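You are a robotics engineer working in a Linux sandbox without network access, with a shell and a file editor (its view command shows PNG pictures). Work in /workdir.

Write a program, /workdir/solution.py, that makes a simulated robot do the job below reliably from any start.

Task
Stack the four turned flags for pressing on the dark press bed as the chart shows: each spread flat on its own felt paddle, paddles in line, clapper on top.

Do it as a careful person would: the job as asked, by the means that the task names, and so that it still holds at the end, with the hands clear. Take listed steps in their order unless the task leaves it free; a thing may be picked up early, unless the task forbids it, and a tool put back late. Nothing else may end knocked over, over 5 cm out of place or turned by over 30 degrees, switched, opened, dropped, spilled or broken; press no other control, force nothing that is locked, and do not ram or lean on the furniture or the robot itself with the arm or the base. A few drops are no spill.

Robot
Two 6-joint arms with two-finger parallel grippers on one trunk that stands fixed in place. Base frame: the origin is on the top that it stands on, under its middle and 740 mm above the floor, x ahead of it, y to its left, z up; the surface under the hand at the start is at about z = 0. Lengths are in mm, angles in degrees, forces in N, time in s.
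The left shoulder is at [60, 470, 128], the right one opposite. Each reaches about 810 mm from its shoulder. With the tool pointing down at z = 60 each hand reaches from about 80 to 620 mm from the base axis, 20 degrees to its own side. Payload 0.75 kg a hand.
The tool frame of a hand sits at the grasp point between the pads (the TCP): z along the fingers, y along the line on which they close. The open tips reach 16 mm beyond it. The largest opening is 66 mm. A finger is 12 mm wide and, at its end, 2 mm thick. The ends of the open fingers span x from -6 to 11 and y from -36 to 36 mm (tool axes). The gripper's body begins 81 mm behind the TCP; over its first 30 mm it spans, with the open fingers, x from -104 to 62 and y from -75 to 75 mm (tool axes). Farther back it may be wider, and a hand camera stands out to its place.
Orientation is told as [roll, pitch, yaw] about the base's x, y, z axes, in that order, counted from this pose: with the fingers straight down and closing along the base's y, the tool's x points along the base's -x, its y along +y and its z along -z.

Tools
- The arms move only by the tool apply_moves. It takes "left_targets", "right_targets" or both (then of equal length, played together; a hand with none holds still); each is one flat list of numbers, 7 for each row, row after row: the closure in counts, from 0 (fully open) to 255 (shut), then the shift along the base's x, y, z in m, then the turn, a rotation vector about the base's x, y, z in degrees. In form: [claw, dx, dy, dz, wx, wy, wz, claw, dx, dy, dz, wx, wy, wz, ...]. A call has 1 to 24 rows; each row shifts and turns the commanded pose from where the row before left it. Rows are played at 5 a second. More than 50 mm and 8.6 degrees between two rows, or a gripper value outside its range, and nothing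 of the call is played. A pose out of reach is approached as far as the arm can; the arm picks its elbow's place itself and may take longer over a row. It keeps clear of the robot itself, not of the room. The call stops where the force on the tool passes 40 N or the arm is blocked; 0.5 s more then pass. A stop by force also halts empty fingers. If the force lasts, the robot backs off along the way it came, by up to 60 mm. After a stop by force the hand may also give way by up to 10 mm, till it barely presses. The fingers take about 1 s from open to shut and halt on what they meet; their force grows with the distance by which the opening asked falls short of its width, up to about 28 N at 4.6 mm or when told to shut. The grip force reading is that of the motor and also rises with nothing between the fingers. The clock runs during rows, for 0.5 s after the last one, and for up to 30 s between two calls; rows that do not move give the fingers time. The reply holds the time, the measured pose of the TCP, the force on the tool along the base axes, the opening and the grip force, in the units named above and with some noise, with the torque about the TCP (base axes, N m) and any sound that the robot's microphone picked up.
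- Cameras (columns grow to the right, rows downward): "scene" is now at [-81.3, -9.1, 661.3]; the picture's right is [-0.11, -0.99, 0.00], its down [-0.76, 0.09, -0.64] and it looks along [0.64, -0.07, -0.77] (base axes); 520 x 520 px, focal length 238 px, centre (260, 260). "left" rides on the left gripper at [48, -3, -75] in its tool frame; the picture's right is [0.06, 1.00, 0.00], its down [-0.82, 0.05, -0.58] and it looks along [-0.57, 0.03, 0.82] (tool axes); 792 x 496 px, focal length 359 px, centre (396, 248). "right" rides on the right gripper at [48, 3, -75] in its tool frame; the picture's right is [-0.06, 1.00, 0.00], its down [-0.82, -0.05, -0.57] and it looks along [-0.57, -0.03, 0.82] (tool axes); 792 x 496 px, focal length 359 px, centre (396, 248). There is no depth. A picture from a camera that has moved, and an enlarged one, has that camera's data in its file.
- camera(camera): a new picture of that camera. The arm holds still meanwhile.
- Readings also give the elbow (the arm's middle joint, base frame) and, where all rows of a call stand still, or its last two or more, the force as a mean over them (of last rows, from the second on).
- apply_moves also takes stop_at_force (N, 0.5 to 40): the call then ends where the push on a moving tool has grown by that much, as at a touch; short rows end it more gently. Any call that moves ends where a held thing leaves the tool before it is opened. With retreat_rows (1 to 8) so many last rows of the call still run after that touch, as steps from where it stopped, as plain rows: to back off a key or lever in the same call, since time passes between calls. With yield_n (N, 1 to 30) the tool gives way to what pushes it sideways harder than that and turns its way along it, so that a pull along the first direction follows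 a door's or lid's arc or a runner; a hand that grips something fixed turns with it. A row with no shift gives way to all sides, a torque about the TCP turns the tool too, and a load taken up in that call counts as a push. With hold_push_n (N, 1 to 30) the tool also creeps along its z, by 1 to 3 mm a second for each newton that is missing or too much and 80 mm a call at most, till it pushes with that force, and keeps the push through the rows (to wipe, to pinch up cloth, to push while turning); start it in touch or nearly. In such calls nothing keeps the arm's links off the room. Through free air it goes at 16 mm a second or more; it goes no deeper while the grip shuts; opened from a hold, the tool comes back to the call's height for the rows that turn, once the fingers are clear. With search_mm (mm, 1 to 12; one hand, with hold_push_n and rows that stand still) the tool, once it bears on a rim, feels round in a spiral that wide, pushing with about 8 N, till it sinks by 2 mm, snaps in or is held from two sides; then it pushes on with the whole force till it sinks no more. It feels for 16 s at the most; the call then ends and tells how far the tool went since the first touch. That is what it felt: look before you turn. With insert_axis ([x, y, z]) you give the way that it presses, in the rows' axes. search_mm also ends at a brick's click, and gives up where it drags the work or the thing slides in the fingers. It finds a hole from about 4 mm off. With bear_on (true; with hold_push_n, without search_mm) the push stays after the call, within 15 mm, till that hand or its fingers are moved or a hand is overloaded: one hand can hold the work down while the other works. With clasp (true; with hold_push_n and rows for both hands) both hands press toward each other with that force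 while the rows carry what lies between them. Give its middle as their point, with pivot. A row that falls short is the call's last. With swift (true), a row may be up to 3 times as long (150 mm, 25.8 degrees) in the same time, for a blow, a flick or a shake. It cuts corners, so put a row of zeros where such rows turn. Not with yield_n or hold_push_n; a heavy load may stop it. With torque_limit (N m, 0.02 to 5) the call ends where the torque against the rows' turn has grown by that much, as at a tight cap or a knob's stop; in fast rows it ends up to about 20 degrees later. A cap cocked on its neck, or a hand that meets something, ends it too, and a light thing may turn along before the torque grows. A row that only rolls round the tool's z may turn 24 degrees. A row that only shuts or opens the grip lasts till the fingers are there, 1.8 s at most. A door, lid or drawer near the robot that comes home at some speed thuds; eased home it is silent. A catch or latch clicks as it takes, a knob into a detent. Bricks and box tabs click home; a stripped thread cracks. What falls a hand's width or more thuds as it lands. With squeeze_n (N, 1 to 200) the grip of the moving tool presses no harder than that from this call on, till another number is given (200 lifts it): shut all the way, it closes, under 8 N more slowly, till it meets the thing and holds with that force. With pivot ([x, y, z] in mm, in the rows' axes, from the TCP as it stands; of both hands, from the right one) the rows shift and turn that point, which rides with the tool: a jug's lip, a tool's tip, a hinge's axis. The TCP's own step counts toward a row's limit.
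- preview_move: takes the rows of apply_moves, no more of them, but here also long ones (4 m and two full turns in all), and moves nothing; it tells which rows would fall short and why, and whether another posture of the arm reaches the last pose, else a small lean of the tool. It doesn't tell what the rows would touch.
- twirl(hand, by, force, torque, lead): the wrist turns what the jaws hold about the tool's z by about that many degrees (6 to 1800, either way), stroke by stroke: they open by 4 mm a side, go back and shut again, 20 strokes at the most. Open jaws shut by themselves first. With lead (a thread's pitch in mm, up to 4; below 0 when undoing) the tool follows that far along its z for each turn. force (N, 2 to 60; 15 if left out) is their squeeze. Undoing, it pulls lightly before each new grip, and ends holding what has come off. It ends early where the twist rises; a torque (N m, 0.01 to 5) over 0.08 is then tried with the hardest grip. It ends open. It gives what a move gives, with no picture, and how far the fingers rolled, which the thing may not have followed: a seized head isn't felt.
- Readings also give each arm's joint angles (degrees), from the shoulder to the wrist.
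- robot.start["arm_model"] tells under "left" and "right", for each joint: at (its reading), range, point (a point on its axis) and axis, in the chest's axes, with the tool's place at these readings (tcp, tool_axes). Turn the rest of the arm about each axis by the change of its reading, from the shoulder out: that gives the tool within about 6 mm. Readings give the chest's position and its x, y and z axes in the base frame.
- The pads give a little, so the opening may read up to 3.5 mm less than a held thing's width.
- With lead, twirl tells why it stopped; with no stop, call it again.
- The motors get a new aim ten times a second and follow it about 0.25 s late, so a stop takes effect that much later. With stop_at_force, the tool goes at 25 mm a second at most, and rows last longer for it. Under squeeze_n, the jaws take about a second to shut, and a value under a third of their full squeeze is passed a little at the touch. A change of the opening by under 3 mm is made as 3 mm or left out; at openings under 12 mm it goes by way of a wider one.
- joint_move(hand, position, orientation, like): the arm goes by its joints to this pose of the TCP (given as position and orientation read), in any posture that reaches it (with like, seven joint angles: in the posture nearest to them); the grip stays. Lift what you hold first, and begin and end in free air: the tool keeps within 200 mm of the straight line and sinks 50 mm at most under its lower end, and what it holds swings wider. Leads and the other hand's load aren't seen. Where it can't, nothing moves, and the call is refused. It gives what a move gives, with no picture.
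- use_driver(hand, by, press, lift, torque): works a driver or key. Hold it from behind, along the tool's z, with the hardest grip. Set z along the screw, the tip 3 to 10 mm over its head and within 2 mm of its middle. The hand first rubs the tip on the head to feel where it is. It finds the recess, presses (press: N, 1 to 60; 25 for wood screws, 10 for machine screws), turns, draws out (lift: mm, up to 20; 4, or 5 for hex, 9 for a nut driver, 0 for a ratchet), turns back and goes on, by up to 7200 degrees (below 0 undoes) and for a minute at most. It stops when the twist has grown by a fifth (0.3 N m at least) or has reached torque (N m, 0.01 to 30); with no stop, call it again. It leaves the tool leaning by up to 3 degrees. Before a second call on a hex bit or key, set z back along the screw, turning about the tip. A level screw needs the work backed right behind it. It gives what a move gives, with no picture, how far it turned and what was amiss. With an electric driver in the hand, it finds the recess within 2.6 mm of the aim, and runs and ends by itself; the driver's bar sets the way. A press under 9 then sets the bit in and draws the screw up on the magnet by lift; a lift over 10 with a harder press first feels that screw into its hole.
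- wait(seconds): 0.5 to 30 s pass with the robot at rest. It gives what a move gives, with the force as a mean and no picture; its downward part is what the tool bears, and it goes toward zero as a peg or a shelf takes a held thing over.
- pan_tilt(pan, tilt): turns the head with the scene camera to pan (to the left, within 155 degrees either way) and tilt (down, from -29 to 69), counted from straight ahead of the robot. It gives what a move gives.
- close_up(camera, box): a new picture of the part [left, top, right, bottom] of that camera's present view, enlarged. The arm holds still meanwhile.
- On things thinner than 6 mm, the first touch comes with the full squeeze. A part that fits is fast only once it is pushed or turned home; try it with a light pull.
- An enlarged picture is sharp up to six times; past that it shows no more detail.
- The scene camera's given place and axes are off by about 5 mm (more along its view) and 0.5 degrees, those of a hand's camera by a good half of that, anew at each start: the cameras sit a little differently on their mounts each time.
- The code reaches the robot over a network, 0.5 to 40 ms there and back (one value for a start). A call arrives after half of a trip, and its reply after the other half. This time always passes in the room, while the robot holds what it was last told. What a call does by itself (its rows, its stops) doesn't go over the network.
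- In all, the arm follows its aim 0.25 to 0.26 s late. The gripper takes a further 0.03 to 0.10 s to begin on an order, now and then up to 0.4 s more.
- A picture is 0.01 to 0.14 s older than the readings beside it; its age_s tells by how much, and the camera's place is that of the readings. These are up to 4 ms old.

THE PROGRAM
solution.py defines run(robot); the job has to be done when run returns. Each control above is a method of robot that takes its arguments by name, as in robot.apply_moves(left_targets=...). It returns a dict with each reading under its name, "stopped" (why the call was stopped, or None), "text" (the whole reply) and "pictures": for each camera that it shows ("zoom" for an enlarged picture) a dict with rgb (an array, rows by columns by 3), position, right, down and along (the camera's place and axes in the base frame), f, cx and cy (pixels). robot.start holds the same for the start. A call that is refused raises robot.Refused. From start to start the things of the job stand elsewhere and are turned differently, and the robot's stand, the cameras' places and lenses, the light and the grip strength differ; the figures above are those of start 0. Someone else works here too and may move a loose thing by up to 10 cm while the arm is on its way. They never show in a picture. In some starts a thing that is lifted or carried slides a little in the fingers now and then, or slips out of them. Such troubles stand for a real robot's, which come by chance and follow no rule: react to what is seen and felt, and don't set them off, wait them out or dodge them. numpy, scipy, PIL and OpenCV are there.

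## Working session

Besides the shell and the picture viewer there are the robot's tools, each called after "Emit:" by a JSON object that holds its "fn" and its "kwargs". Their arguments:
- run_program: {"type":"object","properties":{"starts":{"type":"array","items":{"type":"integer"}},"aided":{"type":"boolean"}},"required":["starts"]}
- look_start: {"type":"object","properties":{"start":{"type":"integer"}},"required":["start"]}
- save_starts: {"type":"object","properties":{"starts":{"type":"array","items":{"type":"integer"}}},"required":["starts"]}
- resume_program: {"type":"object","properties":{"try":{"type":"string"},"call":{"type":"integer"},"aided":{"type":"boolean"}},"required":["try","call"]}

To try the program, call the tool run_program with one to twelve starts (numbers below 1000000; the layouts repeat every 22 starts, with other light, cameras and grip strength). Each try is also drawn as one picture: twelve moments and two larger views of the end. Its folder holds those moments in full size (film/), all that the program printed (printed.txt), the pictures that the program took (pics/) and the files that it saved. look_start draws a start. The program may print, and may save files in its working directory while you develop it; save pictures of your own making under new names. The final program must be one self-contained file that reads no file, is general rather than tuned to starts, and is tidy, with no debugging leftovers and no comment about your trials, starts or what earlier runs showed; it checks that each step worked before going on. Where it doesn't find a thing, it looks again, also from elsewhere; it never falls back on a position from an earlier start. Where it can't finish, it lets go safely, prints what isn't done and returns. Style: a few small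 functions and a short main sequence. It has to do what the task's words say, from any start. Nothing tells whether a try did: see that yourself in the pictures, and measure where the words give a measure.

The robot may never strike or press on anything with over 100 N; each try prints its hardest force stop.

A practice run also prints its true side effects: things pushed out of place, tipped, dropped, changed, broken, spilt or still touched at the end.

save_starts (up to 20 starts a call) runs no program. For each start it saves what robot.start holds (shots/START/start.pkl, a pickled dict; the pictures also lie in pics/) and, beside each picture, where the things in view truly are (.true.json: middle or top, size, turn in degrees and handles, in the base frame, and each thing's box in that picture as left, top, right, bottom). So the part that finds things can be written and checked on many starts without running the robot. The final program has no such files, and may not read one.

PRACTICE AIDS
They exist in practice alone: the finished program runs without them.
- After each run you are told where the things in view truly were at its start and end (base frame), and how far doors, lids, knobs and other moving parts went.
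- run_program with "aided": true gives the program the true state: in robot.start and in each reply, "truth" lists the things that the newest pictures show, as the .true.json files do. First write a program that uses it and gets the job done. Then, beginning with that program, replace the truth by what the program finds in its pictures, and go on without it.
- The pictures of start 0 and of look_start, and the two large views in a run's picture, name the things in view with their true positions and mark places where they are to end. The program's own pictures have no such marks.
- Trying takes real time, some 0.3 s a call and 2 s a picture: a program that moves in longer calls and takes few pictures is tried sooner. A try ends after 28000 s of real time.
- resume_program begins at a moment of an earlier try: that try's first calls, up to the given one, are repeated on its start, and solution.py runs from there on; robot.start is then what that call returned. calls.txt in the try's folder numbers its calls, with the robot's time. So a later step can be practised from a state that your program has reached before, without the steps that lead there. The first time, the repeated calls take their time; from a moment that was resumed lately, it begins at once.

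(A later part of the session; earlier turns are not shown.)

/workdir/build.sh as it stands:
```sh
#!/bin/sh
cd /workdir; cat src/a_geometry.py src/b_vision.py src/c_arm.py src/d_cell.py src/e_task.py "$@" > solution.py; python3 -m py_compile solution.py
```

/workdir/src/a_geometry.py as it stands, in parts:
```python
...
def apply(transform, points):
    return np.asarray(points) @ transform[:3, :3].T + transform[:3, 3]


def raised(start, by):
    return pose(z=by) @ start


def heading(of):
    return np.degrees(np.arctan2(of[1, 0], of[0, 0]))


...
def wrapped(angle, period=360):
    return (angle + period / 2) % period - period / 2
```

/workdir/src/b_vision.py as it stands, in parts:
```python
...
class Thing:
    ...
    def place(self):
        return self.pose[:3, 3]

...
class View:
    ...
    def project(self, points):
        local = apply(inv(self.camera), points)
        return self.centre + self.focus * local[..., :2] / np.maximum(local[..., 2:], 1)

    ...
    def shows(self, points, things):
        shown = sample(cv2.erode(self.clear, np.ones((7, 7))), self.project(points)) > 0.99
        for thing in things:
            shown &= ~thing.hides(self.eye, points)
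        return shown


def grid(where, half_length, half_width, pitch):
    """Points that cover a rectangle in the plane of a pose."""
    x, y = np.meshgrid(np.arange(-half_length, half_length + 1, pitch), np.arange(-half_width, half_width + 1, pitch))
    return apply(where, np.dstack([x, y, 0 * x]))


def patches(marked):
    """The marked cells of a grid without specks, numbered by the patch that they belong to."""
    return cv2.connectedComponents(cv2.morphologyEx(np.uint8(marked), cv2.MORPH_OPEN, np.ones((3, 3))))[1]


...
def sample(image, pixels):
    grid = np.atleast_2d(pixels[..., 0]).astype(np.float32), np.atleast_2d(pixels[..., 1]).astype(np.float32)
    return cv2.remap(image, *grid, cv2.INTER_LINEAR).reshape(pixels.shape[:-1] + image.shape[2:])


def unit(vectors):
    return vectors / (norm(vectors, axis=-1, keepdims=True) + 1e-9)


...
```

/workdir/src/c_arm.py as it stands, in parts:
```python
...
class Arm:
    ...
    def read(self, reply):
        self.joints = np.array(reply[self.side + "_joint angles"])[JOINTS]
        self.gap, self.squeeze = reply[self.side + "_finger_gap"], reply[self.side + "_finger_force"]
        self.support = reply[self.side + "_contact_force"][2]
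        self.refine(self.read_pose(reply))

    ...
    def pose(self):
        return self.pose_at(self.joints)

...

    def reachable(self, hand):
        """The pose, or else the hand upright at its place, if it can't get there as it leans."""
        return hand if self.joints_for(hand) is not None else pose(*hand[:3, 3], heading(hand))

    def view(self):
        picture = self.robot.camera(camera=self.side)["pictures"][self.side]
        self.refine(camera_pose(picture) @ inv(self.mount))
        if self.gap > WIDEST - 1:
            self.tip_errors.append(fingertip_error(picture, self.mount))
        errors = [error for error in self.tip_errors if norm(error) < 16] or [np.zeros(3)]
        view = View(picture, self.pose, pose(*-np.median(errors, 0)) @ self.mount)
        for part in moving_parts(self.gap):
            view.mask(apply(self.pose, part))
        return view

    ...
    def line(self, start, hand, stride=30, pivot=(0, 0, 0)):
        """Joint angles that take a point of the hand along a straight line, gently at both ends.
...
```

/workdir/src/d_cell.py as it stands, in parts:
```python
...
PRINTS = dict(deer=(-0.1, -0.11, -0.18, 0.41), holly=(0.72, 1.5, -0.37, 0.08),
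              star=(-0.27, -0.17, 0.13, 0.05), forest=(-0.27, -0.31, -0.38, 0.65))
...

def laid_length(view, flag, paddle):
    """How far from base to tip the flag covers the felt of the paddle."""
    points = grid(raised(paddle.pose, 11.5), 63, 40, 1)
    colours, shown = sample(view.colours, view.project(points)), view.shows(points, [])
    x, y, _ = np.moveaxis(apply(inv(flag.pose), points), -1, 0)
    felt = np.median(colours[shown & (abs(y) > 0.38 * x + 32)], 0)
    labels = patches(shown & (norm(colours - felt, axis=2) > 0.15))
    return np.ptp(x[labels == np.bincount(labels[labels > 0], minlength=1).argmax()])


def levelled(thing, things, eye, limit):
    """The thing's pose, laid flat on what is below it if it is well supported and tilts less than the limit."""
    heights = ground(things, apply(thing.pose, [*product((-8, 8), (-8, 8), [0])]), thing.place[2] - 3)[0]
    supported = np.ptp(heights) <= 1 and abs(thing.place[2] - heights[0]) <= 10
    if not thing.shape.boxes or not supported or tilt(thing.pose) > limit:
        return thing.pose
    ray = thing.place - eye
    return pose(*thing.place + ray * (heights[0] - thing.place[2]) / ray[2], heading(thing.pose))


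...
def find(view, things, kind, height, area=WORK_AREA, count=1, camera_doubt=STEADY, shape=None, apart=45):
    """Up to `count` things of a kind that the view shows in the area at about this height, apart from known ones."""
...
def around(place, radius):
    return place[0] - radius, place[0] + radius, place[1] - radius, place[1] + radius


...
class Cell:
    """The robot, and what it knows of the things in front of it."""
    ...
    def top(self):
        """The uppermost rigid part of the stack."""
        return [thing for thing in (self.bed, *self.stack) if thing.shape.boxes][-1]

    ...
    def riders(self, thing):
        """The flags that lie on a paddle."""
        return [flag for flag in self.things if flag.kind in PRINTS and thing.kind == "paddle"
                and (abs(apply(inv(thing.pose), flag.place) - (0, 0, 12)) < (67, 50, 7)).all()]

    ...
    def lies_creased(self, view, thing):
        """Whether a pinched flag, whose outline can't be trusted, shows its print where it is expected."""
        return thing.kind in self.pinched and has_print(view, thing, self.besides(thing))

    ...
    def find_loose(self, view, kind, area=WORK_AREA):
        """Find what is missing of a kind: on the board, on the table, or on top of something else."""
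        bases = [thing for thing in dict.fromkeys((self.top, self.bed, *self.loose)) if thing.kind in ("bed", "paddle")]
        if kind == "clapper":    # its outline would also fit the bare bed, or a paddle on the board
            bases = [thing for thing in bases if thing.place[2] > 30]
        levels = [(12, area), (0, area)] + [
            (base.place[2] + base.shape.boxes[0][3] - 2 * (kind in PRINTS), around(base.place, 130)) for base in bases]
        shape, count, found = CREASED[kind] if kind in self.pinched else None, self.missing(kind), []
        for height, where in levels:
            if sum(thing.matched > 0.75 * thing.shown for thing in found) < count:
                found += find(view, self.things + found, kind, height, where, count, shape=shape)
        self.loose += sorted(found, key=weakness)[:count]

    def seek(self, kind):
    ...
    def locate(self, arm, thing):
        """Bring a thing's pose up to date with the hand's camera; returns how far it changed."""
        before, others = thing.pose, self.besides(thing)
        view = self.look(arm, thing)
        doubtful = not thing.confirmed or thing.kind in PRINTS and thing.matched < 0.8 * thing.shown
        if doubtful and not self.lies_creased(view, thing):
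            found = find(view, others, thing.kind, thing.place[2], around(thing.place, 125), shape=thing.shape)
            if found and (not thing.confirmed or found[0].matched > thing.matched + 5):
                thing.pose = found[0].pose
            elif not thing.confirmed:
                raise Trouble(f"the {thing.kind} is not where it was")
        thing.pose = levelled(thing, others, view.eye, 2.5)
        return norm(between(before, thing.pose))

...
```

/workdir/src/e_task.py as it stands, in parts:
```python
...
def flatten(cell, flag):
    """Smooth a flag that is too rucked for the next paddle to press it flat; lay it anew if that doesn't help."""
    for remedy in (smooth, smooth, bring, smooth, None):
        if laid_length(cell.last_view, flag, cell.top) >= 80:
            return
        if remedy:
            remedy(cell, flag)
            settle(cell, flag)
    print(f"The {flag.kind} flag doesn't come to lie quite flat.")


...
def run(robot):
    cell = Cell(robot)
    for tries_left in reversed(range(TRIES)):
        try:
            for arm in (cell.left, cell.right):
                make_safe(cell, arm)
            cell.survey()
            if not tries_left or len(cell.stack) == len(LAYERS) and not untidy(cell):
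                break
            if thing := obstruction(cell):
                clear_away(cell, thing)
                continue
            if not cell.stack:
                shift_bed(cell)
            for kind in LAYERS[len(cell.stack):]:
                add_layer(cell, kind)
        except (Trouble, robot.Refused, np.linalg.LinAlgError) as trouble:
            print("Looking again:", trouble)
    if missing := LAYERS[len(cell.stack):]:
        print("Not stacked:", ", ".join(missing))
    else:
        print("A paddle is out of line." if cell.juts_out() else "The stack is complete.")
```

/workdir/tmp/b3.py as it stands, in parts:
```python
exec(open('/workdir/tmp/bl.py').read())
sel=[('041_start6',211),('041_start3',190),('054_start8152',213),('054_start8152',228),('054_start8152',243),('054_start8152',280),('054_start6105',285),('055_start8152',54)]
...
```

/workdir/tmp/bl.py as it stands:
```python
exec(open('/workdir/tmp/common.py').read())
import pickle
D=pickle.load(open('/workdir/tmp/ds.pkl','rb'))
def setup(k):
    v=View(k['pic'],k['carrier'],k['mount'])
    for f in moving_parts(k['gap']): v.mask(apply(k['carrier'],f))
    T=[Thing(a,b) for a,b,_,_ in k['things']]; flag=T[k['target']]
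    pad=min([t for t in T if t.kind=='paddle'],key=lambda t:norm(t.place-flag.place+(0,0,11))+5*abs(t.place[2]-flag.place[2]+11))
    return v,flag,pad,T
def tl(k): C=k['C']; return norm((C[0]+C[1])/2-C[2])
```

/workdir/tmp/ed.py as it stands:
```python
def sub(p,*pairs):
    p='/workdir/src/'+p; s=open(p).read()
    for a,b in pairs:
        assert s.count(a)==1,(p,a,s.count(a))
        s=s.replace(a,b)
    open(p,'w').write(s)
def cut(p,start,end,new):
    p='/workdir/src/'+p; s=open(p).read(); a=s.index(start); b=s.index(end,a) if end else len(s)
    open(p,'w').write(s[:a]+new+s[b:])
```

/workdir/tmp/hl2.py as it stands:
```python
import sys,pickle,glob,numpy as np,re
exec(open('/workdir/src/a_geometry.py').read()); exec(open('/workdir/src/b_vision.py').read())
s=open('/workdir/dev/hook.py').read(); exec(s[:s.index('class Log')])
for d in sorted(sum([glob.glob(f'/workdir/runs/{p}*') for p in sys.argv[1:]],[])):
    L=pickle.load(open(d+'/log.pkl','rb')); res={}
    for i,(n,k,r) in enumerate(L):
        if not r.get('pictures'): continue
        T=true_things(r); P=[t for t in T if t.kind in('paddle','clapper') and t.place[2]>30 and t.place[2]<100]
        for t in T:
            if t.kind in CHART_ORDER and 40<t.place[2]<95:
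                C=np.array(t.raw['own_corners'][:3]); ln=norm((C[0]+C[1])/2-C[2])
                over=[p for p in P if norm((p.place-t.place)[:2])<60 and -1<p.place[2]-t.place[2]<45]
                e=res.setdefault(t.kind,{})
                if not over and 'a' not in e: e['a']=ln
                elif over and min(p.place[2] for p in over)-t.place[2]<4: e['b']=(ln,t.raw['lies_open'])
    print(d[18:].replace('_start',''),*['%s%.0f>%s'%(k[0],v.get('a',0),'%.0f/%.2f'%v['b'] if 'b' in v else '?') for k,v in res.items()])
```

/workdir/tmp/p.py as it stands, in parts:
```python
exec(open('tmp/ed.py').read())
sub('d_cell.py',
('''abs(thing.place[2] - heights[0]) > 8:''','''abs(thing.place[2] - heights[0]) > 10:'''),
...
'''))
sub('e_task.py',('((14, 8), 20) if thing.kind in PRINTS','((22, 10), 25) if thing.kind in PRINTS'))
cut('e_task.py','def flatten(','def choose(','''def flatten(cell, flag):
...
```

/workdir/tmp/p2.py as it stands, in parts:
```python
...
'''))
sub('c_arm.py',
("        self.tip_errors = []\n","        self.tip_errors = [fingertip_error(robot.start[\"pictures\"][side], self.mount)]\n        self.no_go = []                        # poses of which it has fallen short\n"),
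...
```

View /workdir/tmp/a.png

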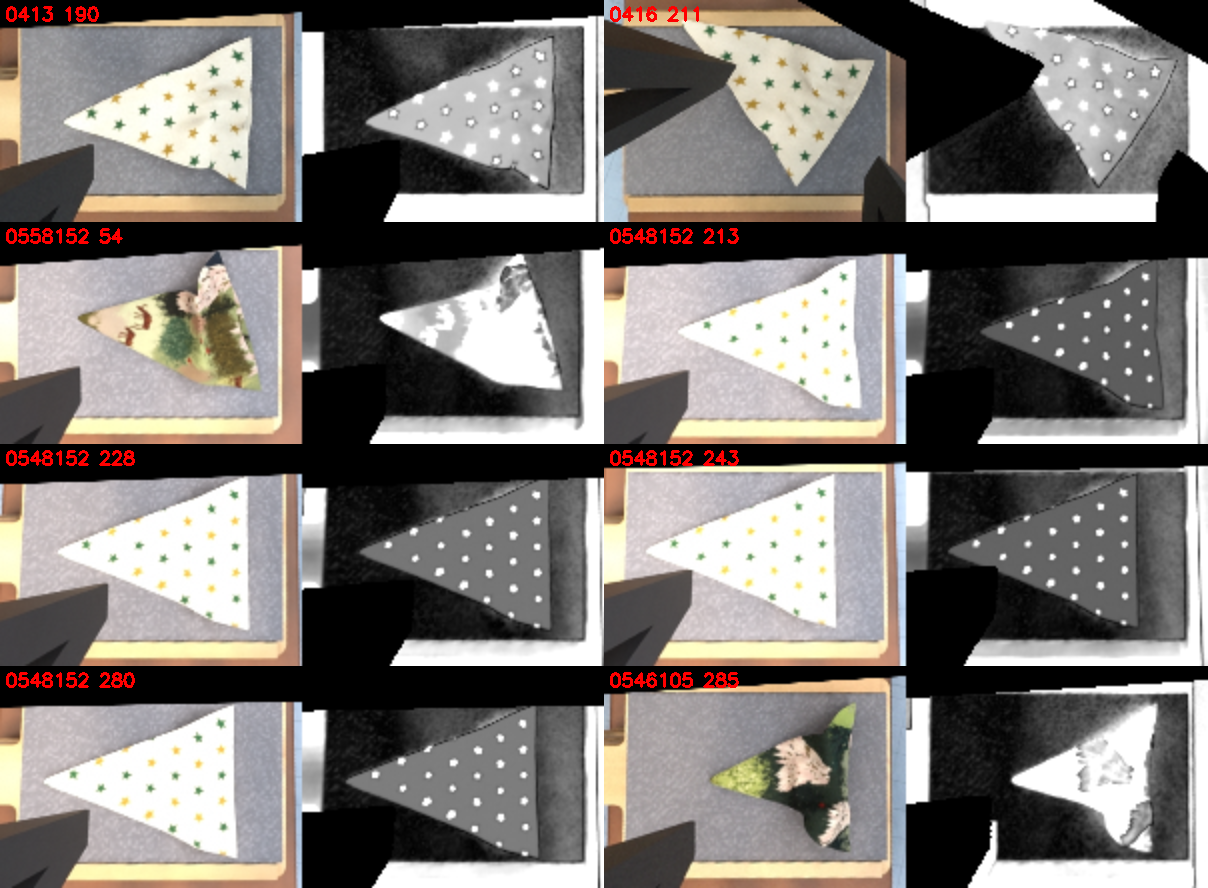

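```bash
cd /workdir && cat > tmp/b5.py <<'E'
exec(open('/workdir/tmp/bl.py').read())
S=[]
for i,k in enumerate(D):
    v,flag,pad,T=setup(k); C=k['C']; m=(C[0]+C[1])/2; d=m-C[2]; th=np.degrees(np.arctan2(d[1],d[0]))
    if abs(th)>45 or abs(m[2]-12)>12.5 or abs(m[1])>25 or tl(k)<60: continue
    flag.pose=pad.pose@pose(13,z=10.7)
    points = grid(raised(pad.pose, 11.5), 63, 40, 1)
    colours, shown = sample(v.colours, v.project(points)), v.shows(points, [])
    P=apply(inv(flag.pose), points); x,y,_=np.moveaxis(P,-1,0)
    colours = colours - np.median(colours[shown & (abs(y) > 0.38 * x + 32)], 0)
    S.append((k,P,colours,shown,m,th,k['carrier'][2,3]-flag.place[2]<60))
def ev(hue,up,down,show=False):
    R=[]
    for k,P,c,shown,m,th,close in S:
        labels=patches(shown&((norm(c[...,:2],axis=2)>hue)|(c[...,2]>up)|(c[...,2]<-down)))
        Q=P[labels == max(np.bincount(labels[labels > 0], minlength=1).argmax(), 1)]
        if len(Q)<300: R.append((99,99,99,99,len(Q))); continue
        middle=Q.mean(0); dx,dy,_=middle-Q[Q[:,0]<Q[:,0].min()+4].mean(0)
        axis=pose(*middle,np.degrees(np.arctan2(dy,dx))); x=apply(inv(axis),Q)[:,0]
        q=pose(13)@axis@pose(np.percentile(x,95)-25.5); e=(*(apply(q,(27.8,0,0))-m)[:2],wrapped(heading(q)-th),0 if close else np.ptp(x)-tl(k),len(Q))
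        if show and (k['run'][:3]=='054' or abs(e[0])>6 or abs(e[3])>7 or abs(e[2])>8): print(k['run'],k['call'],k['kind'],np.array(e),close)
        if k['run'][:3]=='054': e=(0,0,0,99*(len(Q)<2400),len(Q))
        R.append(e)
    R=np.array(R); return np.sqrt((R[:,:4]**2).mean(0)).round(2).tolist(),(abs(R[:,0])>6).sum(),(abs(R[:,3])>7).sum(),np.median(R[:,3]).round(1),R[:,4].min()
print(len(S))
if len(sys.argv)>1: print(ev(*map(float,sys.argv[1:]),True))
else:
  for hue in (0.1,0.13,0.16):
    for up in (0.05,0.065):
        for down in (0.15,0.22,0.3): print(hue,up,down,*ev(hue,up,down))
E
python3 tmp/b5.py
```

```text
382
0.1 0.05 0.15 [4.26, 3.31, 2.96, 5.36] 41 40 0.0 2503.0
0.1 0.05 0.22 [4.21, 3.63, 3.12, 5.4] 41 39 0.0 2420.0
0.1 0.05 0.3 [4.23, 3.81, 3.22, 5.42] 41 40 0.0 2349.0
0.1 0.065 0.15 [4.16, 3.27, 2.96, 5.15] 38 36 0.0 2480.0
0.1 0.065 0.22 [4.1, 3.6, 3.13, 5.19] 37 35 0.0 2397.0
0.1 0.065 0.3 [4.12, 3.78, 3.22, 5.21] 38 36 0.0 2326.0
0.13 0.05 0.15 [2.74, 3.06, 2.86, 4.68] 18 28 -0.3 2418.0
0.13 0.05 0.22 [2.73, 3.4, 3.03, 4.71] 17 27 -0.5 2203.0
0.13 0.05 0.3 [2.75, 3.6, 3.25, 6.9] 17 29 -0.4 2203.0
0.13 0.065 0.15 [2.66, 3.04, 2.92, 4.64] 17 26 -0.5 2383.0
0.13 0.065 0.22 [2.65, 3.38, 3.09, 4.67] 16 25 -0.6 2168.0
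0.13 0.065 0.3 [2.68, 3.58, 3.32, 6.86] 16 27 -0.6 2168.0
0.16 0.05 0.15 [2.73, 3.11, 2.89, 4.72] 18 29 -0.6 2293.0
0.16 0.05 0.22 [2.74, 3.5, 3.21, 6.95] 17 29 -0.8 2176.0
0.16 0.05 0.3 [2.77, 3.68, 3.41, 6.92] 17 29 -0.8 2152.0
0.16 0.065 0.15 [2.64, 3.1, 2.96, 4.68] 17 27 -0.7 2250.0
0.16 0.065 0.22 [2.66, 3.49, 3.29, 6.92] 16 27 -0.8 2077.0
0.16 0.065 0.3 [2.7, 3.69, 3.49, 6.89] 16 27 -0.8 2077.0
```

```bash
cd /workdir && python3 tmp/b5.py 0.14 0.065 0.17 | cut -c1-100
```

```text
382
039_start10 292 deer [  -0.7    7.3   21.3   14.1 4361. ] False
039_start10 294 deer [  -0.9    7.3   21.4   13.9 4323. ] False
039_start10 296 deer [  -0.2    8.2   21.7    0.  4303. ] True
039_start10 602 star [   8.3    5.1    2.5   11.  4657. ] False
039_start10 604 star [   8.3    5.5    2.9   11.2 4716. ] False
039_start10 606 star [   8.5    4.2    2.4   11.  4731. ] False
039_start10 608 star [   8.5    5.8    3.5    0.  4647. ] True
039_start10 787 star [  15.3    2.5    0.7   13.6 4765. ] False
039_start10 789 star [  15.     2.5    0.7   13.6 4706. ] False
039_start10 791 star [  15.     2.2    0.6    0.  4458. ] True
039_start10 845 deer [   6.9    7.5    1.6    6.9 4707. ] False
039_start10 847 deer [   6.8    8.     1.9    6.7 4759. ] False
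039_start10 849 deer [   7.3   10.6    6.7    0.  4367. ] True
039_start12 204 forest [   7.4   -9.8   -6.1   21.2 4399. ] False
039_start12 206 forest [   7.4  -10.2   -6.4   21.5 4387. ] False
039_start12 208 forest [   9.4  -10.6   -6.4    0.  4276. ] True
039_start12 377 forest [  13.   -10.2   -7.2   20.1 4334. ] False
039_start12 379 forest [  13.   -10.3   -7.3   20.2 4353. ] False
039_start12 381 forest [  13.   -10.1   -6.9    0.  4307. ] True
039_start12 577 deer [  -4.   -14.3    0.6   14.8 5436. ] False
039_start12 579 deer [  -4.2  -14.8   -0.9   19.3 5513. ] False
039_start9 208 deer [  -1.4   -2.1  -11.9   16.3 5123. ] False
039_start9 210 deer [  -1.4   -0.6  -11.2   16.1 5454. ] False
039_start9 212 deer [  -1.1   -2.9  -11.     0.  4736. ] True
039_start9 264 deer [  -2.2   -5.4   -9.6   19.7 5399. ] False
039_start9 266 deer [  -1.1   -0.6   -4.    14.3 5424. ] False
039_start9 268 deer [  -0.9    8.1   10.6    0.  4504. ] True
039_start9 320 deer [  -2.3   -6.2   -9.    25.8 5799. ] False
039_start9 322 deer [  -1.3   -3.2   -4.6   21.6 5468. ] False
039_start9 377 deer [  -2.3   -6.3  -10.    16.2 5409. ] False
039_start9 379 deer [  -1.3   -0.2   -2.3    9.2 5336. ] False
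039_start9 381 deer [  -0.9    7.1    9.9    0.  4451. ] True
041_start6 70 deer [   0.9   -1.3    0.2   -8.7 3469. ] False
042_start19 114 star [   9.5    4.3    3.4   10.  3386. ] False
055_start1003 313 forest [   0.2   -6.8   -3.4    8.3 2988. ] False
055_start8152 54 deer [   4.1    8.5    4.8    8.8 3000. ] False
054_start8152 213 star [   4.3    1.     2.    -6.8 3181. ] False
054_start8152 215 star [   5.9    0.5    1.5   -5.1 3343. ] False
054_start8152 217 star [   6.     1.5    4.6    0.  3209. ] True
054_start8152 228 star [   1.8   -1.2    0.8   -2.5 3726. ] False
054_start8152 243 star [  -6.9   -2.7    0.3   -2.8 3599. ] False
054_start8152 269 star [  -1.1    3.7    1.9    0.  3363. ] True
054_start8152 280 star [  -4.7    2.1    0.4   -1.8 3753. ] False
054_start6105 285 forest [   1.3   -2.4   -3.3  -21.9 2495. ] False
([2.64, 3.13, 2.97, 4.66], np.int64(17), np.int64(25), np.float64(-0.5), np.float64(2185.0))
```

```bash
cd /workdir && cp -r src src_bak_055 && cat > tmp/e60.py <<'E'
exec(open('/workdir/tmp/ed.py').read())
cut('d_cell.py','def laid_length(','def levelled(','''def laid_out(view, paddle):
    """Pose and length of a flag that was laid on a paddle, going by what it covers of the felt."""
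    points = grid(pose(z=11.5), 63, 40, 1)
    colours = sample(view.colours, view.project(apply(paddle.pose, points)))
    shown = view.shows(apply(paddle.pose, points), [])
    bare = shown & (abs(points[..., 1]) > 0.38 * points[..., 0] + 27)
    change = colours - (np.median(colours[bare], 0) if bare.any() else colours)
    labels = patches(shown & ((norm(change[..., :2], axis=2) > 0.14) | (abs(change[..., 2] + 0.05) > 0.115)))
    covered = points[labels == max(np.bincount(labels[labels > 0], minlength=1).argmax(), 1)]
    if len(covered) < 1200:
        return None, 0
    x, y, _ = middle = covered.mean(0)
    dx, dy, _ = middle - covered[covered[:, 0] < covered[:, 0].min() + 4].mean(0)
    axis = pose(x, y, 10.7, np.degrees(np.arctan2(dy, dx)))
    along = apply(inv(axis), covered)[:, 0]
    return paddle.pose @ axis @ pose(np.percentile(along, 95) - 25.5), np.ptp(along)


''')
sub('d_cell.py',
('''        if doubtful and not self.lies_creased(view, thing):
            found = find(view, others, thing.kind, thing.place[2], around(thing.place, 125), shape=thing.shape)
            if found and (not thing.confirmed or found[0].matched > thing.matched + 5):
                thing.pose = found[0].pose
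            elif not thing.confirmed:
''','''        if doubtful and thing in self.riders(self.top) and (laid := laid_out(view, self.top)[0]) is not None:
            thing.pose = laid
        elif doubtful and not self.lies_creased(view, thing):
            found = find(view, others, thing.kind, thing.place[2], around(thing.place, 125), shape=thing.shape)
            if found and (not thing.confirmed or found[0].matched > thing.matched + 5):
                thing.pose = found[0].pose
            elif thing.matched < max(10, (0.55 if thing.kind in PRINTS else 0.42) * thing.shown):
'''),
('''        self.loose += sorted(found, key=weakness)[:count]
''','''        if shape and not found and self.top in self.stack[-1:] and not self.heap:    # it may be rucked out of shape
            found = [Thing(kind, laid, shape) for laid in laid_out(view, self.top)[:1] if laid is not None]
        self.loose += sorted(found, key=weakness)[:count]
'''))
cut('c_arm.py','    def reachable(','    def view(','''    def reachable(self, hand):
        """The pose, or if there is no straight way to it, one that is upright or a little nearer or farther."""
        inward = unit((self.pivots[1] - hand[:3, 3]) * (1, 1, 0))
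        options = (pose(*way * inward) @ one for way in (0, 20, -20, 40, -40, 70, 100)
                   for one in (hand, pose(*hand[:3, 3], heading(hand))))
        return next((one for one in options if self.line(self.joints, one) is not None), hand)

''')
sub('e_task.py',
('if laid_length(cell.last_view, flag, cell.top) >= 80:','if laid_out(cell.last_view, cell.top)[1] >= 82:'),
('''    cell = Cell(robot)
''','''    cell, troubles = Cell(robot), []
'''),
('''            print("Looking again:", trouble)
''','''            print("Looking again:", trouble)
            troubles.append((len(cell.stack), str(trouble)))
            if troubles.count(troubles[-1]) > 2:    # come at it another way
                cell.right.no_go.append(cell.right.pose)
'''))
E
python3 tmp/e60.py && sed -i "s/^wrap(G,'laid_length'.*/wrap(G,'laid_out',lambda p,r,v,pad:LOG.say('  length','%.0f'%r[1],brief(inv(pad.pose)@r[0]) if r[1] else ''))/" dev/hook.py && cat > tmp/b6.py <<'E'
exec(open('/workdir/tmp/bl.py').read())
R=[]
for i,k in enumerate(D):
    v,flag,pad,T=setup(k); C=k['C']; m=(C[0]+C[1])/2; d=m-C[2]; th=np.degrees(np.arctan2(d[1],d[0]))
    if k['run'][:3]=='039' or abs(th)>45 or abs(m[2]-12)>12.5 or abs(m[1])>25: continue
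    p,L=laid_out(v,pad)
    if p is None: print('none',k['run'],k['call']); continue
    q=inv(pad.pose)@p; close=k['carrier'][2,3]-flag.place[2]<60
    R.append((*(apply(q,(27.8,0,0))-m)[:2],wrapped(heading(q)-th),L-tl(k),tl(k),L,close))
R=np.array(R); print(len(R)); print(np.percentile(R[:,:4],(0,2,10,50,90,98,100),axis=0))
A=R[R[:,6]==0]
for lo,hi in((0,76),(76,80),(80,82),(82,84),(84,86),(86,88),(88,110)): B=A[(A[:,4]>=lo)&(A[:,4]<hi)]; print(lo,hi,len(B),np.sort(B[:,5]).round()[:14])
E
python3 tmp/b6.py
```

```text
273
[[ -6.7  -7.1  -9.7 -23. ]
 [ -3.5  -3.1  -3.2  -6.7]
 [ -1.6  -1.8  -1.3  -4. ]
 [  0.    0.8   0.4  -1.5]
 [  1.8   3.3   2.3   2. ]
 [  4.1   5.1   3.7   7.9]
 [  9.7   8.3  11.2  35.6]]
0 76 3 [62. 74. 74.]
76 80 5 [73. 73. 74. 77. 78.]
80 82 1 [83.]
82 84 23 [80. 80. 81. 81. 81. 82. 82. 82. 82. 82. 82. 82. 82. 83.]
84 86 26 [78. 81. 81. 82. 82. 82. 82. 82. 83. 83. 84. 84. 85. 85.]
86 88 26 [82. 82. 83. 83. 84. 84. 85. 85. 85. 86. 86. 86. 87. 87.]
88 110 167 [73. 85. 85. 85. 86. 86. 86. 87. 88. 88. 88. 88. 89. 89.]
```

```bash
cd /workdir && cat > tmp/e61.py <<'E'
exec(open('/workdir/tmp/ed.py').read())
sub('d_cell.py',('''        if shape and not found and self.top in self.stack[-1:] and not self.heap:    # it may be rucked out of shape
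            found = [Thing(kind, laid, shape) for laid in laid_out(view, self.top)[:1] if laid is not None]
''','''        if shape and not found and self.top.kind == "paddle" and not self.heap + self.riders(self.top):
            laid = laid_out(view, self.top)[0]    # it may lie there, rucked out of shape
            found = [] if laid is None else [Thing(kind, laid, shape)]
'''))
E
python3 tmp/e61.py; ./build.sh dev/hook.py; cat tmp/sum.sh
```

```text
#!/bin/bash
# brief account of runs
for d in /workdir/runs/$1*; do echo "== $(basename $d)"; grep -E "xx|!!|Error|slide |pat_|shift|smooth|clear_" $d/dev.txt | grep -v "xx add_layer\|xx move_flag\|xx move_rigid" | uniq -f2 | cut -c1-${2:-120} | head -${3:-30}; grep -E "VAR|length" $d/dev.txt | uniq | awk '{printf "%s ", ($3=="VAR")?"|"$5" "$4:$5}'; echo; grep DONE $d/dev.txt | tail -1; grep END $d/dev.txt; done
```

Emit:
{"fn": "run_program", "kwargs": {"starts": [1003,6105,8152,9001,9102,9203,9304,9405], "aided": true}}

```text
start 1003: the program ran to its end; ended at 525 s after 386 calls; force stops 0; side effects: none; picture: runs/056_start1003/film.png
truly, at the start (base frame, mm): felt paddle middle [290.0, -62.0, 19.0], turned -90.0 degrees; felt paddle middle [291.0, 68.0, 19.0], turned -90.0 degrees; felt paddle middle [321.0, 220.0, 19.0], turned 94.0 degrees; felt paddle middle [251.0, 384.0, 19.0], turned -108.0 degrees; turned deer flag middle [394.0, -505.0, 1.0], its own corners [[420.0, -543.0, 1.0], [420.0, -467.0, 1.0], [320.0, -505.0, 1.0], [320.0, -505.0, 1.0]], 100% lying open; turned holly flag middle [267.0, -396.0, 1.0], its own corners [[291.0, -435.0, 1.0], [294.0, -360.0, 1.0], [193.0, -393.0, 0.0], [193.0, -393.0, 0.0]], 100% lying open; turned star flag middle [395.0,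 -394.0, 1.0], its own corners [[422.0, -432.0, 1.0], [420.0, -356.0, 1.0], [322.0, -394.0, 0.0], [322.0, -394.0, 0.0]], 100% lying open; turned forest flag middle [259.0, -521.0, 1.0], its own corners [[272.0, -565.0, 1.0], [295.0, -493.0, 1.0], [189.0, -500.0, 0.0], [189.0, -500.0, 0.0]], 100% lying open; wooden clapper middle [452.0, 55.0, 40.0], turned -161.0 degrees; dark press bed middle [364.0, -302.0, 23.0], turned 177.0 degrees
truly, at the end (base frame, mm): felt paddle middle [351.0, -264.0, 42.0], turned -89.0 degrees; felt paddle middle [351.0, -264.0, 55.0], turned -89.0 degrees; felt paddle middle [351.0, -264.0, 68.0], turned -88.0 degrees; felt paddle middle [350.0, -264.0, 81.0], turned -88.0 degrees; wooden clapper middle [371.0, -264.0, 116.0], turned 93.0 degrees; dark press bed middle [359.0, -265.0, 23.0], turned 180.0 degrees
Looking again: the left arm was stopped: stopped in row 4 (left hand): the held thing left the tool; the commanded pose is now the measured one
Looking again: the right arm was stopped: stopped in row 7 (right hand): the held thing left the tool; the commanded pose is now the measured one
The stack is complete.

start 6105: the program ran to its end; ended at 490 s after 394 calls; force stops 0; side effects: none; picture: runs/056_start6105/film.png
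truly, at the start (base frame, mm): felt paddle middle [282.0, -35.0, 19.0], turned -90.0 degrees; felt paddle middle [281.0, 95.0, 19.0], turned -90.0 degrees; felt paddle middle [280.0, 225.0, 19.0], turned -90.0 degrees; felt paddle middle [266.0, 403.0, 19.0], turned 99.0 degrees; turned deer flag middle [394.0, -505.0, 1.0], its own corners [[420.0, -543.0, 1.0], [420.0, -467.0, 1.0], [320.0, -505.0, 1.0], [320.0, -505.0, 1.0]], 100% lying open; turned holly flag middle [267.0, -396.0, 1.0], its own corners [[291.0, -435.0, 1.0], [294.0, -360.0, 1.0], [193.0, -393.0, 0.0], [193.0, -393.0, 0.0]], 100% lying open; turned star flag middle [395.0, -394.0, 1.0], its own corners [[422.0, -432.0, 1.0], [420.0, -356.0, 1.0], [322.0, -394.0, 0.0], [322.0, -394.0, 0.0]], 100% lying open; turned forest flag middle [259.0, -521.0, 1.0], its own corners [[272.0, -565.0, 1.0], [295.0, -493.0, 1.0], [189.0, -500.0, 0.0], [189.0, -500.0, 0.0]], 100% lying open; wooden clapper middle [444.0, 132.0, 40.0], turned -2.0 degrees; dark press bed middle [319.0, -247.0, 24.0], turned -101.0 degrees; blue project board middle [341.0, 60.0, 6.0], turned -90.0 degrees; pressing chart middle [625.0, 95.0, 133.0], turned -92.0 degrees
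truly, at the end (base frame, mm): felt paddle middle [312.0, -245.0, 43.0], turned -101.0 degrees; felt paddle middle [314.0, -242.0, 56.0], turned -100.0 degrees; felt paddle middle [312.0, -242.0, 69.0], turned -101.0 degrees; felt paddle middle [314.0, -242.0, 82.0], turned -100.0 degrees; wooden clapper middle [336.0, -245.0, 117.0], turned -100.0 degrees; dark press bed middle [320.0, -247.0, 24.0], turned -101.0 degrees
Looking again: the stack is not as it was left
Looking again: the stack is not as high as it seemed
Looking again: the right arm was stopped: stopped in row 6 (right hand): the held thing left the tool; the commanded pose is now the measured one
The stack is complete.

start 8152: the program ran to its end; ended at 397 s after 334 calls; force stops 0; side effects: none; picture: runs/056_start8152/film.png
truly, at the start (base frame, mm): felt paddle middle [278.0, -59.0, 19.0], turned -89.0 degrees; felt paddle middle [275.0, 71.0, 19.0], turned -89.0 degrees; felt paddle middle [273.0, 201.0, 19.0], turned -89.0 degrees; felt paddle middle [245.0, 357.0, 19.0], turned -55.0 degrees; turned deer flag middle [394.0, -505.0, 1.0], its own corners [[420.0, -543.0, 1.0], [420.0, -467.0, 1.0], [320.0, -505.0, 1.0], [320.0, -505.0, 1.0]], 100% lying open; turned holly flag middle [267.0, -396.0, 1.0], its own corners [[291.0, -435.0, 1.0], [294.0, -360.0, 1.0], [194.0, -393.0, 0.0], [194.0, -393.0, 0.0]], 100% lying open; turned star flag middle [395.0, -394.0, 1.0], its own corners [[422.0, -432.0, 1.0], [421.0, -356.0, 1.0], [322.0, -394.0, 0.0], [322.0, -394.0, 0.0]], 100% lying open; turned forest flag middle [259.0, -521.0, 1.0], its own corners [[272.0, -564.0, 1.0], [296.0, -493.0, 1.0], [189.0, -499.0, 0.0], [189.0, -499.0, 0.0]], 100%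 lying open; wooden clapper middle [433.0, 92.0, 40.0], turned 85.0 degrees; dark press bed middle [312.0, -238.0, 24.0], turned -89.0 degrees; blue project board middle [336.0, 38.0, 6.0], turned -89.0 degrees; pressing chart middle [627.0, 69.0, 133.0], turned -90.0 degrees
truly, at the end (base frame, mm): felt paddle middle [302.0, -241.0, 43.0], turned -89.0 degrees; felt paddle middle [302.0, -242.0, 56.0], turned -89.0 degrees; felt paddle middle [303.0, -241.0, 69.0], turned -89.0 degrees; felt paddle middle [302.0, -241.0, 82.0], turned -88.0 degrees; wooden clapper middle [320.0, -241.0, 117.0], turned -88.0 degrees; dark press bed middle [312.0, -238.0, 24.0], turned -89.0 degrees
The stack is complete.

start 9001: the program ran to its end; ended at 428 s after 353 calls; force stops 0; side effects: none; picture: runs/056_start9001/film.png
truly, at the start (base frame, mm): felt paddle middle [286.0, -42.0, 19.0], turned -91.0 degrees; felt paddle middle [287.0, 88.0, 19.0], turned -91.0 degrees; felt paddle middle [228.0, 219.0, 19.0], turned 83.0 degrees; felt paddle middle [247.0, 400.0, 19.0], turned 5.0 degrees; turned deer flag middle [394.0, -505.0, 1.0], its own corners [[420.0, -543.0, 1.0], [420.0, -467.0, 1.0], [320.0, -505.0, 1.0], [320.0, -505.0, 1.0]], 100% lying open; turned holly flag middle [267.0, -396.0, 1.0], its own corners [[291.0, -435.0, 1.0], [294.0, -360.0, 1.0], [193.0, -393.0, 0.0], [193.0, -393.0, 0.0]], 100% lying open; turned star flag middle [395.0, -394.0, 1.0], its own corners [[422.0, -432.0, 1.0], [420.0, -356.0, 1.0], [322.0, -394.0, 0.0], [322.0, -394.0, 0.0]], 100% lying open; turned forest flag middle [259.0, -521.0, 1.0], its own corners [[272.0, -565.0, 1.0], [295.0, -493.0, 1.0], [189.0, -500.0, 0.0], [189.0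, -500.0, 0.0]], 100% lying open; wooden clapper middle [451.0, 116.0, 40.0], turned 83.0 degrees; dark press bed middle [315.0, -247.0, 24.0], turned 14.0 degrees
truly, at the end (base frame, mm): felt paddle middle [310.0, -252.0, 43.0], turned -76.0 degrees; felt paddle middle [312.0, -253.0, 56.0], turned -76.0 degrees; felt paddle middle [307.0, -254.0, 69.0], turned -75.0 degrees; felt paddle middle [307.0, -253.0, 82.0], turned -75.0 degrees; wooden clapper middle [324.0, -249.0, 117.0], turned -75.0 degrees; dark press bed middle [315.0, -247.0, 24.0], turned 14.0 degrees
The stack is complete.

start 9102: the program ran to its end; ended at 408 s after 326 calls; force stops 0; side effects: none; picture: runs/056_start9102/film.png
truly, at the start (base frame, mm): felt paddle middle [283.0, -41.0, 19.0], turned -90.0 degrees; felt paddle middle [283.0, 89.0, 19.0], turned -90.0 degrees; felt paddle middle [282.0, 219.0, 19.0], turned -90.0 degrees; felt paddle middle [294.0, 429.0, 19.0], turned -5.0 degrees; turned deer flag middle [394.0, -505.0, 1.0], its own corners [[420.0, -543.0, 1.0], [420.0, -467.0, 1.0], [320.0, -505.0, 1.0], [320.0, -505.0, 1.0]], 100% lying open; turned holly flag middle [267.0, -396.0, 1.0], its own corners [[291.0, -435.0, 1.0], [294.0, -360.0, 1.0], [193.0, -393.0, 0.0], [193.0, -393.0, 0.0]], 100% lying open; turned star flag middle [395.0, -394.0, 1.0], its own corners [[422.0, -432.0, 1.0], [420.0, -356.0, 1.0], [322.0, -394.0, 0.0], [322.0, -394.0, 0.0]], 100% lying open; turned forest flag middle [259.0, -521.0, 1.0], its own corners [[272.0, -565.0, 1.0], [295.0, -493.0, 1.0], [189.0, -500.0, 0.0], [189.0, -500.0, 0.0]], 100% lying open; wooden clapper middle [446.0, -97.0, 40.0], turned 104.0 degrees; dark press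 bed middle [372.0, -296.0, 23.0], turned 104.0 degrees
truly, at the end (base frame, mm): felt paddle middle [367.0, -269.0, 42.0], turned -82.0 degrees; felt paddle middle [368.0, -269.0, 55.0], turned -83.0 degrees; felt paddle middle [367.0, -270.0, 68.0], turned -83.0 degrees; felt paddle middle [367.0, -271.0, 81.0], turned -83.0 degrees; wooden clapper middle [384.0, -266.0, 116.0], turned 97.0 degrees; dark press bed middle [374.0, -269.0, 23.0], turned 97.0 degrees
The stack is complete.

start 9203: the program ran to its end; ended at 426 s after 345 calls; force stops 0; side effects: none; picture: runs/056_start9203/film.png
truly, at the start (base frame, mm): felt paddle middle [232.0, -32.0, 19.0], turned 89.0 degrees; felt paddle middle [277.0, 102.0, 19.0], turned -89.0 degrees; felt paddle middle [206.0, 231.0, 19.0], turned 95.0 degrees; felt paddle middle [266.0, 418.0, 19.0], turned 96.0 degrees; turned deer flag middle [394.0, -505.0, 1.0], its own corners [[420.0, -543.0, 1.0], [420.0, -467.0, 1.0], [320.0, -505.0, 1.0], [320.0, -505.0, 1.0]], 100% lying open; turned holly flag middle [267.0, -396.0, 1.0], its own corners [[291.0, -435.0, 1.0], [294.0, -360.0, 1.0], [194.0, -393.0, 0.0], [194.0, -393.0, 0.0]], 100% lying open; turned star flag middle [395.0, -394.0, 1.0], its own corners [[422.0, -432.0, 1.0], [421.0, -356.0, 1.0], [322.0, -394.0, 0.0], [322.0, -394.0, 0.0]], 100% lying open; turned forest flag middle [259.0, -521.0, 1.0], its own corners [[272.0, -564.0, 1.0], [296.0, -493.0, 1.0], [189.0, -499.0, 0.0], [189.0, -499.0, 0.0]], 100% lying open; wooden clapper middle [440.0, 118.0, 40.0], turned 22.0 degrees; dark press bed middle [378.0, -262.0, 24.0], turned -162.0 degrees; blue project board middle [337.0, 68.0, 6.0], turned -89.0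 degrees; pressing chart middle [625.0, 36.0, 133.0], turned -92.0 degrees
truly, at the end (base frame, mm): felt paddle middle [371.0, -268.0, 43.0], turned -74.0 degrees; felt paddle middle [371.0, -267.0, 56.0], turned -74.0 degrees; felt paddle middle [370.0, -265.0, 69.0], turned -71.0 degrees; felt paddle middle [369.0, -266.0, 83.0], turned -71.0 degrees; wooden clapper middle [383.0, -261.0, 117.0], turned -70.0 degrees; dark press bed middle [378.0, -262.0, 24.0], turned -162.0 degrees
The stack is complete.

start 9304: the program ran to its end; ended at 476 s after 390 calls; force stops 0; side effects: none; picture: runs/056_start9304/film.png
truly, at the start (base frame, mm): felt paddle middle [264.0, -62.0, 19.0], turned -91.0 degrees; felt paddle middle [266.0, 68.0, 19.0], turned -91.0 degrees; felt paddle middle [268.0, 198.0, 19.0], turned -91.0 degrees; felt paddle middle [237.0, 364.0, 19.0], turned 25.0 degrees; turned deer flag middle [394.0, -505.0, 1.0], its own corners [[420.0, -543.0, 1.0], [420.0, -467.0, 1.0], [320.0, -505.0, 1.0], [320.0, -505.0, 1.0]], 100% lying open; turned holly flag middle [267.0, -396.0, 1.0], its own corners [[291.0, -435.0, 1.0], [294.0, -360.0, 1.0], [193.0, -393.0, 0.0], [193.0, -393.0, 0.0]], 100% lying open; turned star flag middle [395.0, -394.0, 1.0], its own corners [[422.0, -432.0, 1.0], [420.0, -356.0, 1.0], [322.0, -394.0, 0.0], [322.0, -394.0, 0.0]], 100% lying open; turned forest flag middle [259.0, -521.0, 1.0], its own corners [[272.0, -565.0, 1.0], [295.0, -493.0, 1.0], [189.0, -500.0, 0.0], [189.0, -500.0, 0.0]], 100% lying open; wooden clapper middle [430.0, 1.0, 40.0], turned -1.0 degrees; dark press bed middle [316.0, -328.0, 23.0], turned 163.0 degrees
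truly, at the end (base frame, mm): felt paddle middle [309.0, -298.0, 42.0], turned -102.0 degrees; felt paddle middle [309.0, -299.0, 55.0], turned -102.0 degrees; felt paddle middle [309.0, -298.0, 68.0], turned -102.0 degrees; felt paddle middle [309.0, -297.0, 81.0], turned -101.0 degrees; wooden clapper middle [324.0, -298.0, 116.0], turned 78.0 degrees; dark press bed middle [319.0, -297.0, 23.0], turned 168.0 degrees
The stack is complete.

start 9405: the program ran to its end; ended at 381 s after 316 calls; force stops 0; side effects: none; picture: runs/056_start9405/film.png
truly, at the start (base frame, mm): felt paddle middle [282.0, -35.0, 19.0], turned -90.0 degrees; felt paddle middle [281.0, 95.0, 19.0], turned -90.0 degrees; felt paddle middle [280.0, 225.0, 19.0], turned -90.0 degrees; felt paddle middle [266.0, 403.0, 19.0], turned 99.0 degrees; turned deer flag middle [394.0, -505.0, 1.0], its own corners [[420.0, -543.0, 1.0], [420.0, -467.0, 1.0], [320.0, -505.0, 1.0], [320.0, -505.0, 1.0]], 100% lying open; turned holly flag middle [267.0, -396.0, 1.0], its own corners [[291.0, -435.0, 1.0], [294.0, -360.0, 1.0], [194.0, -393.0, 0.0], [194.0, -393.0, 0.0]], 100% lying open; turned star flag middle [395.0, -394.0, 1.0], its own corners [[422.0, -432.0, 1.0], [421.0, -356.0, 1.0], [322.0, -394.0, 0.0], [322.0, -394.0, 0.0]], 100% lying open; turned forest flag middle [259.0, -521.0, 1.0], its own corners [[272.0, -564.0, 1.0], [296.0, -493.0, 1.0], [189.0, -499.0, 0.0], [189.0, -499.0, 0.0]], 100% lying open; wooden clapper middle [444.0, 132.0, 40.0], turned -2.0 degrees; dark press bed middle [320.0, -247.0, 24.0], turned -101.0 degrees; blue project board middle [341.0, 61.0, 6.0], turned -90.0 degrees; pressing chart middle [625.0, 95.0,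 133.0], turned -92.0 degrees
truly, at the end (base frame, mm): felt paddle middle [312.0, -245.0, 43.0], turned -101.0 degrees; felt paddle middle [313.0, -244.0, 56.0], turned -101.0 degrees; felt paddle middle [312.0, -243.0, 69.0], turned -100.0 degrees; felt paddle middle [312.0, -242.0, 82.0], turned -101.0 degrees; turned forest flag middle [355.0, -248.0, 88.0], its own corners [[374.0, -290.0, 88.0], [387.0, -216.0, 88.0], [283.0, -237.0, 88.0], [283.0, -237.0, 88.0]], 100% lying open; wooden clapper middle [332.0, -244.0, 117.0], turned -100.0 degrees; dark press bed middle [320.0, -247.0, 24.0], turned -101.0 degrees
The stack is complete.
```

```bash
cd /workdir && sed -i 's/($3=="VAR")?"|"$5" "$4:$5/$4/' tmp/sum.sh && tmp/sum.sh 056 150 12; python3 tmp/hl2.py 056 2>/dev/null | cut -c1-200
```

```text
== 056_start1003
22 t40 shift_bed 42 (356 -268 12|-0 t0.0)
124 t185 !! stopped in row 4 (left hand): the held thing left the tool; the commanded pose is now the measured one None
124 t185   xx follow the left arm was stopped: stopped in row 4 (left hand): the held thing left the tool; the commanded pose is now the measured one
124 t185   xx move the left arm was stopped: stopped in row 4 (left hand): the held thing left the tool; the commanded pose is now the measured one
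350 t483 !! stopped in row 7 (right hand): the held thing left the tool; the commanded pose is now the measured one None
350 t483   xx follow the right arm was stopped: stopped in row 7 (right hand): the held thing left the tool; the commanded pose is now the measured on
350 t483   xx move the right arm was stopped: stopped in row 7 (right hand): the held thing left the tool; the commanded pose is now the measured one
92 95 95 96 
380 t521 DONE clapper 9
386 t524 END p[ 0  0 13  0] p[ 0  0 26  1] p[-1  0 39  1] c[   2    0   53 -178] deer? holly? star? forest?
== 056_start6105
357 t452 !! stopped in row 6 (right hand): the held thing left the tool; the commanded pose is now the measured one None
357 t452   xx follow the right arm was stopped: stopped in row 6 (right hand): the held thing left the tool; the commanded pose is now the measured on
357 t452   xx move the right arm was stopped: stopped in row 6 (right hand): the held thing left the tool; the commanded pose is now the measured one
92 94 92 99 99 97 88 
388 t486 DONE clapper 9
394 t489 END p[ 1  4 13  1] p[-1  3 26  0] p[ 1  4 39  1] c[ 6  5 53  1] deer? holly? star? forest?
== 056_start8152
230 t276 pat_down
92 93 91 92 
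328 t393 DONE clapper 9
334 t396 END p[ 0 -1 13  0] p[ 1  0 26  0] p[ 0  0 39  1] c[ 0  0 53  1] deer? holly? star? forest?
== 056_start9001
54 t74 smooth deer
81 80 88 84 85 86 
347 t424 DONE clapper 9
353 t428 END p[ 2 -1 13  0] p[-3 -1 26  1] p[-3  0 39  1] c[-4  0 53  1] deer? holly? star? forest?
== 056_start9102
24 t41 shift_bed 32 (364 -268 12|7 t0.0)
90 83 90 92 
319 t398 DONE clapper 9
326 t407 END p[ 1  0 13 -1] p[ 0 -1 26 -1] p[ 0 -2 39 -1] c[ -1   1  53 179] deer? holly? star? forest?
== 056_start9203
88 87 97 90 
339 t422 DONE clapper 9
345 t425 END p[ 0  1 13  0] p[ 0  4 26  3] p[-1  3 40  3] c[-5  3 53  4] deer? holly? star? forest?
== 056_start9304
20 t39 shift_bed 42 (318 -304 12|-12 t0.0)
74 t113 smooth deer
118 t159 slide right holly (260 -402 -0|-3 t0.0) grip (18 -25 16|60 t0.0) to (239 -438 -0|-3 t0.0)
232 t292 slide right star (386 -400 0|-0 t0.0) grip (23 -24 16|120 t0.0) to (386 -462 0|-0 t0.0)
81 81 82 94 88 84 91 
383 t466 DONE clapper 9
390 t476 END p[ 0 -1 13  0] p[ 0  0 26  0] p[ 0  1 39  1] c[ -3   3  53 180] deer? holly? star? forest?
== 056_start9405
89 93 91 91 
310 t377 DONE clapper 9
316 t381 END p[ 1  1 13  0] p[ 0  2 26  1] p[-1  3 39  0] c[ 1  5 53  1] deer? holly? star? forest[[52, -35, 13], [51, 40, 13], [-47, -1, 13]] 1.0
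start1003 d96>99/1.00 h95>99/1.00 s96>99/1.00 f97>98/1.00
start6105 d93>100/1.00 h93>99/1.00 s94>99/1.00 f85>97/1.00
start8152 d93>100/1.00 h90>98/1.00 s91>98/1.00 f95>99/1.00
start9001 d84>98/1.00 h86>98/1.00 s87>97/1.00 f88>98/1.00
start9102 d94>99/1.00 h81>99/1.00 s93>99/1.00 f93>98/1.00
start9203 d93>99/1.00 h87>94/1.00 s97>98/1.00 f92>99/1.00
start9304 d74>95/1.00 h88>99/1.00 s86>98/1.00 f94>99/1.00
start9405 d93>99/1.00 h95>99/1.00 s93>99/1.00 f92>99/1.00
```

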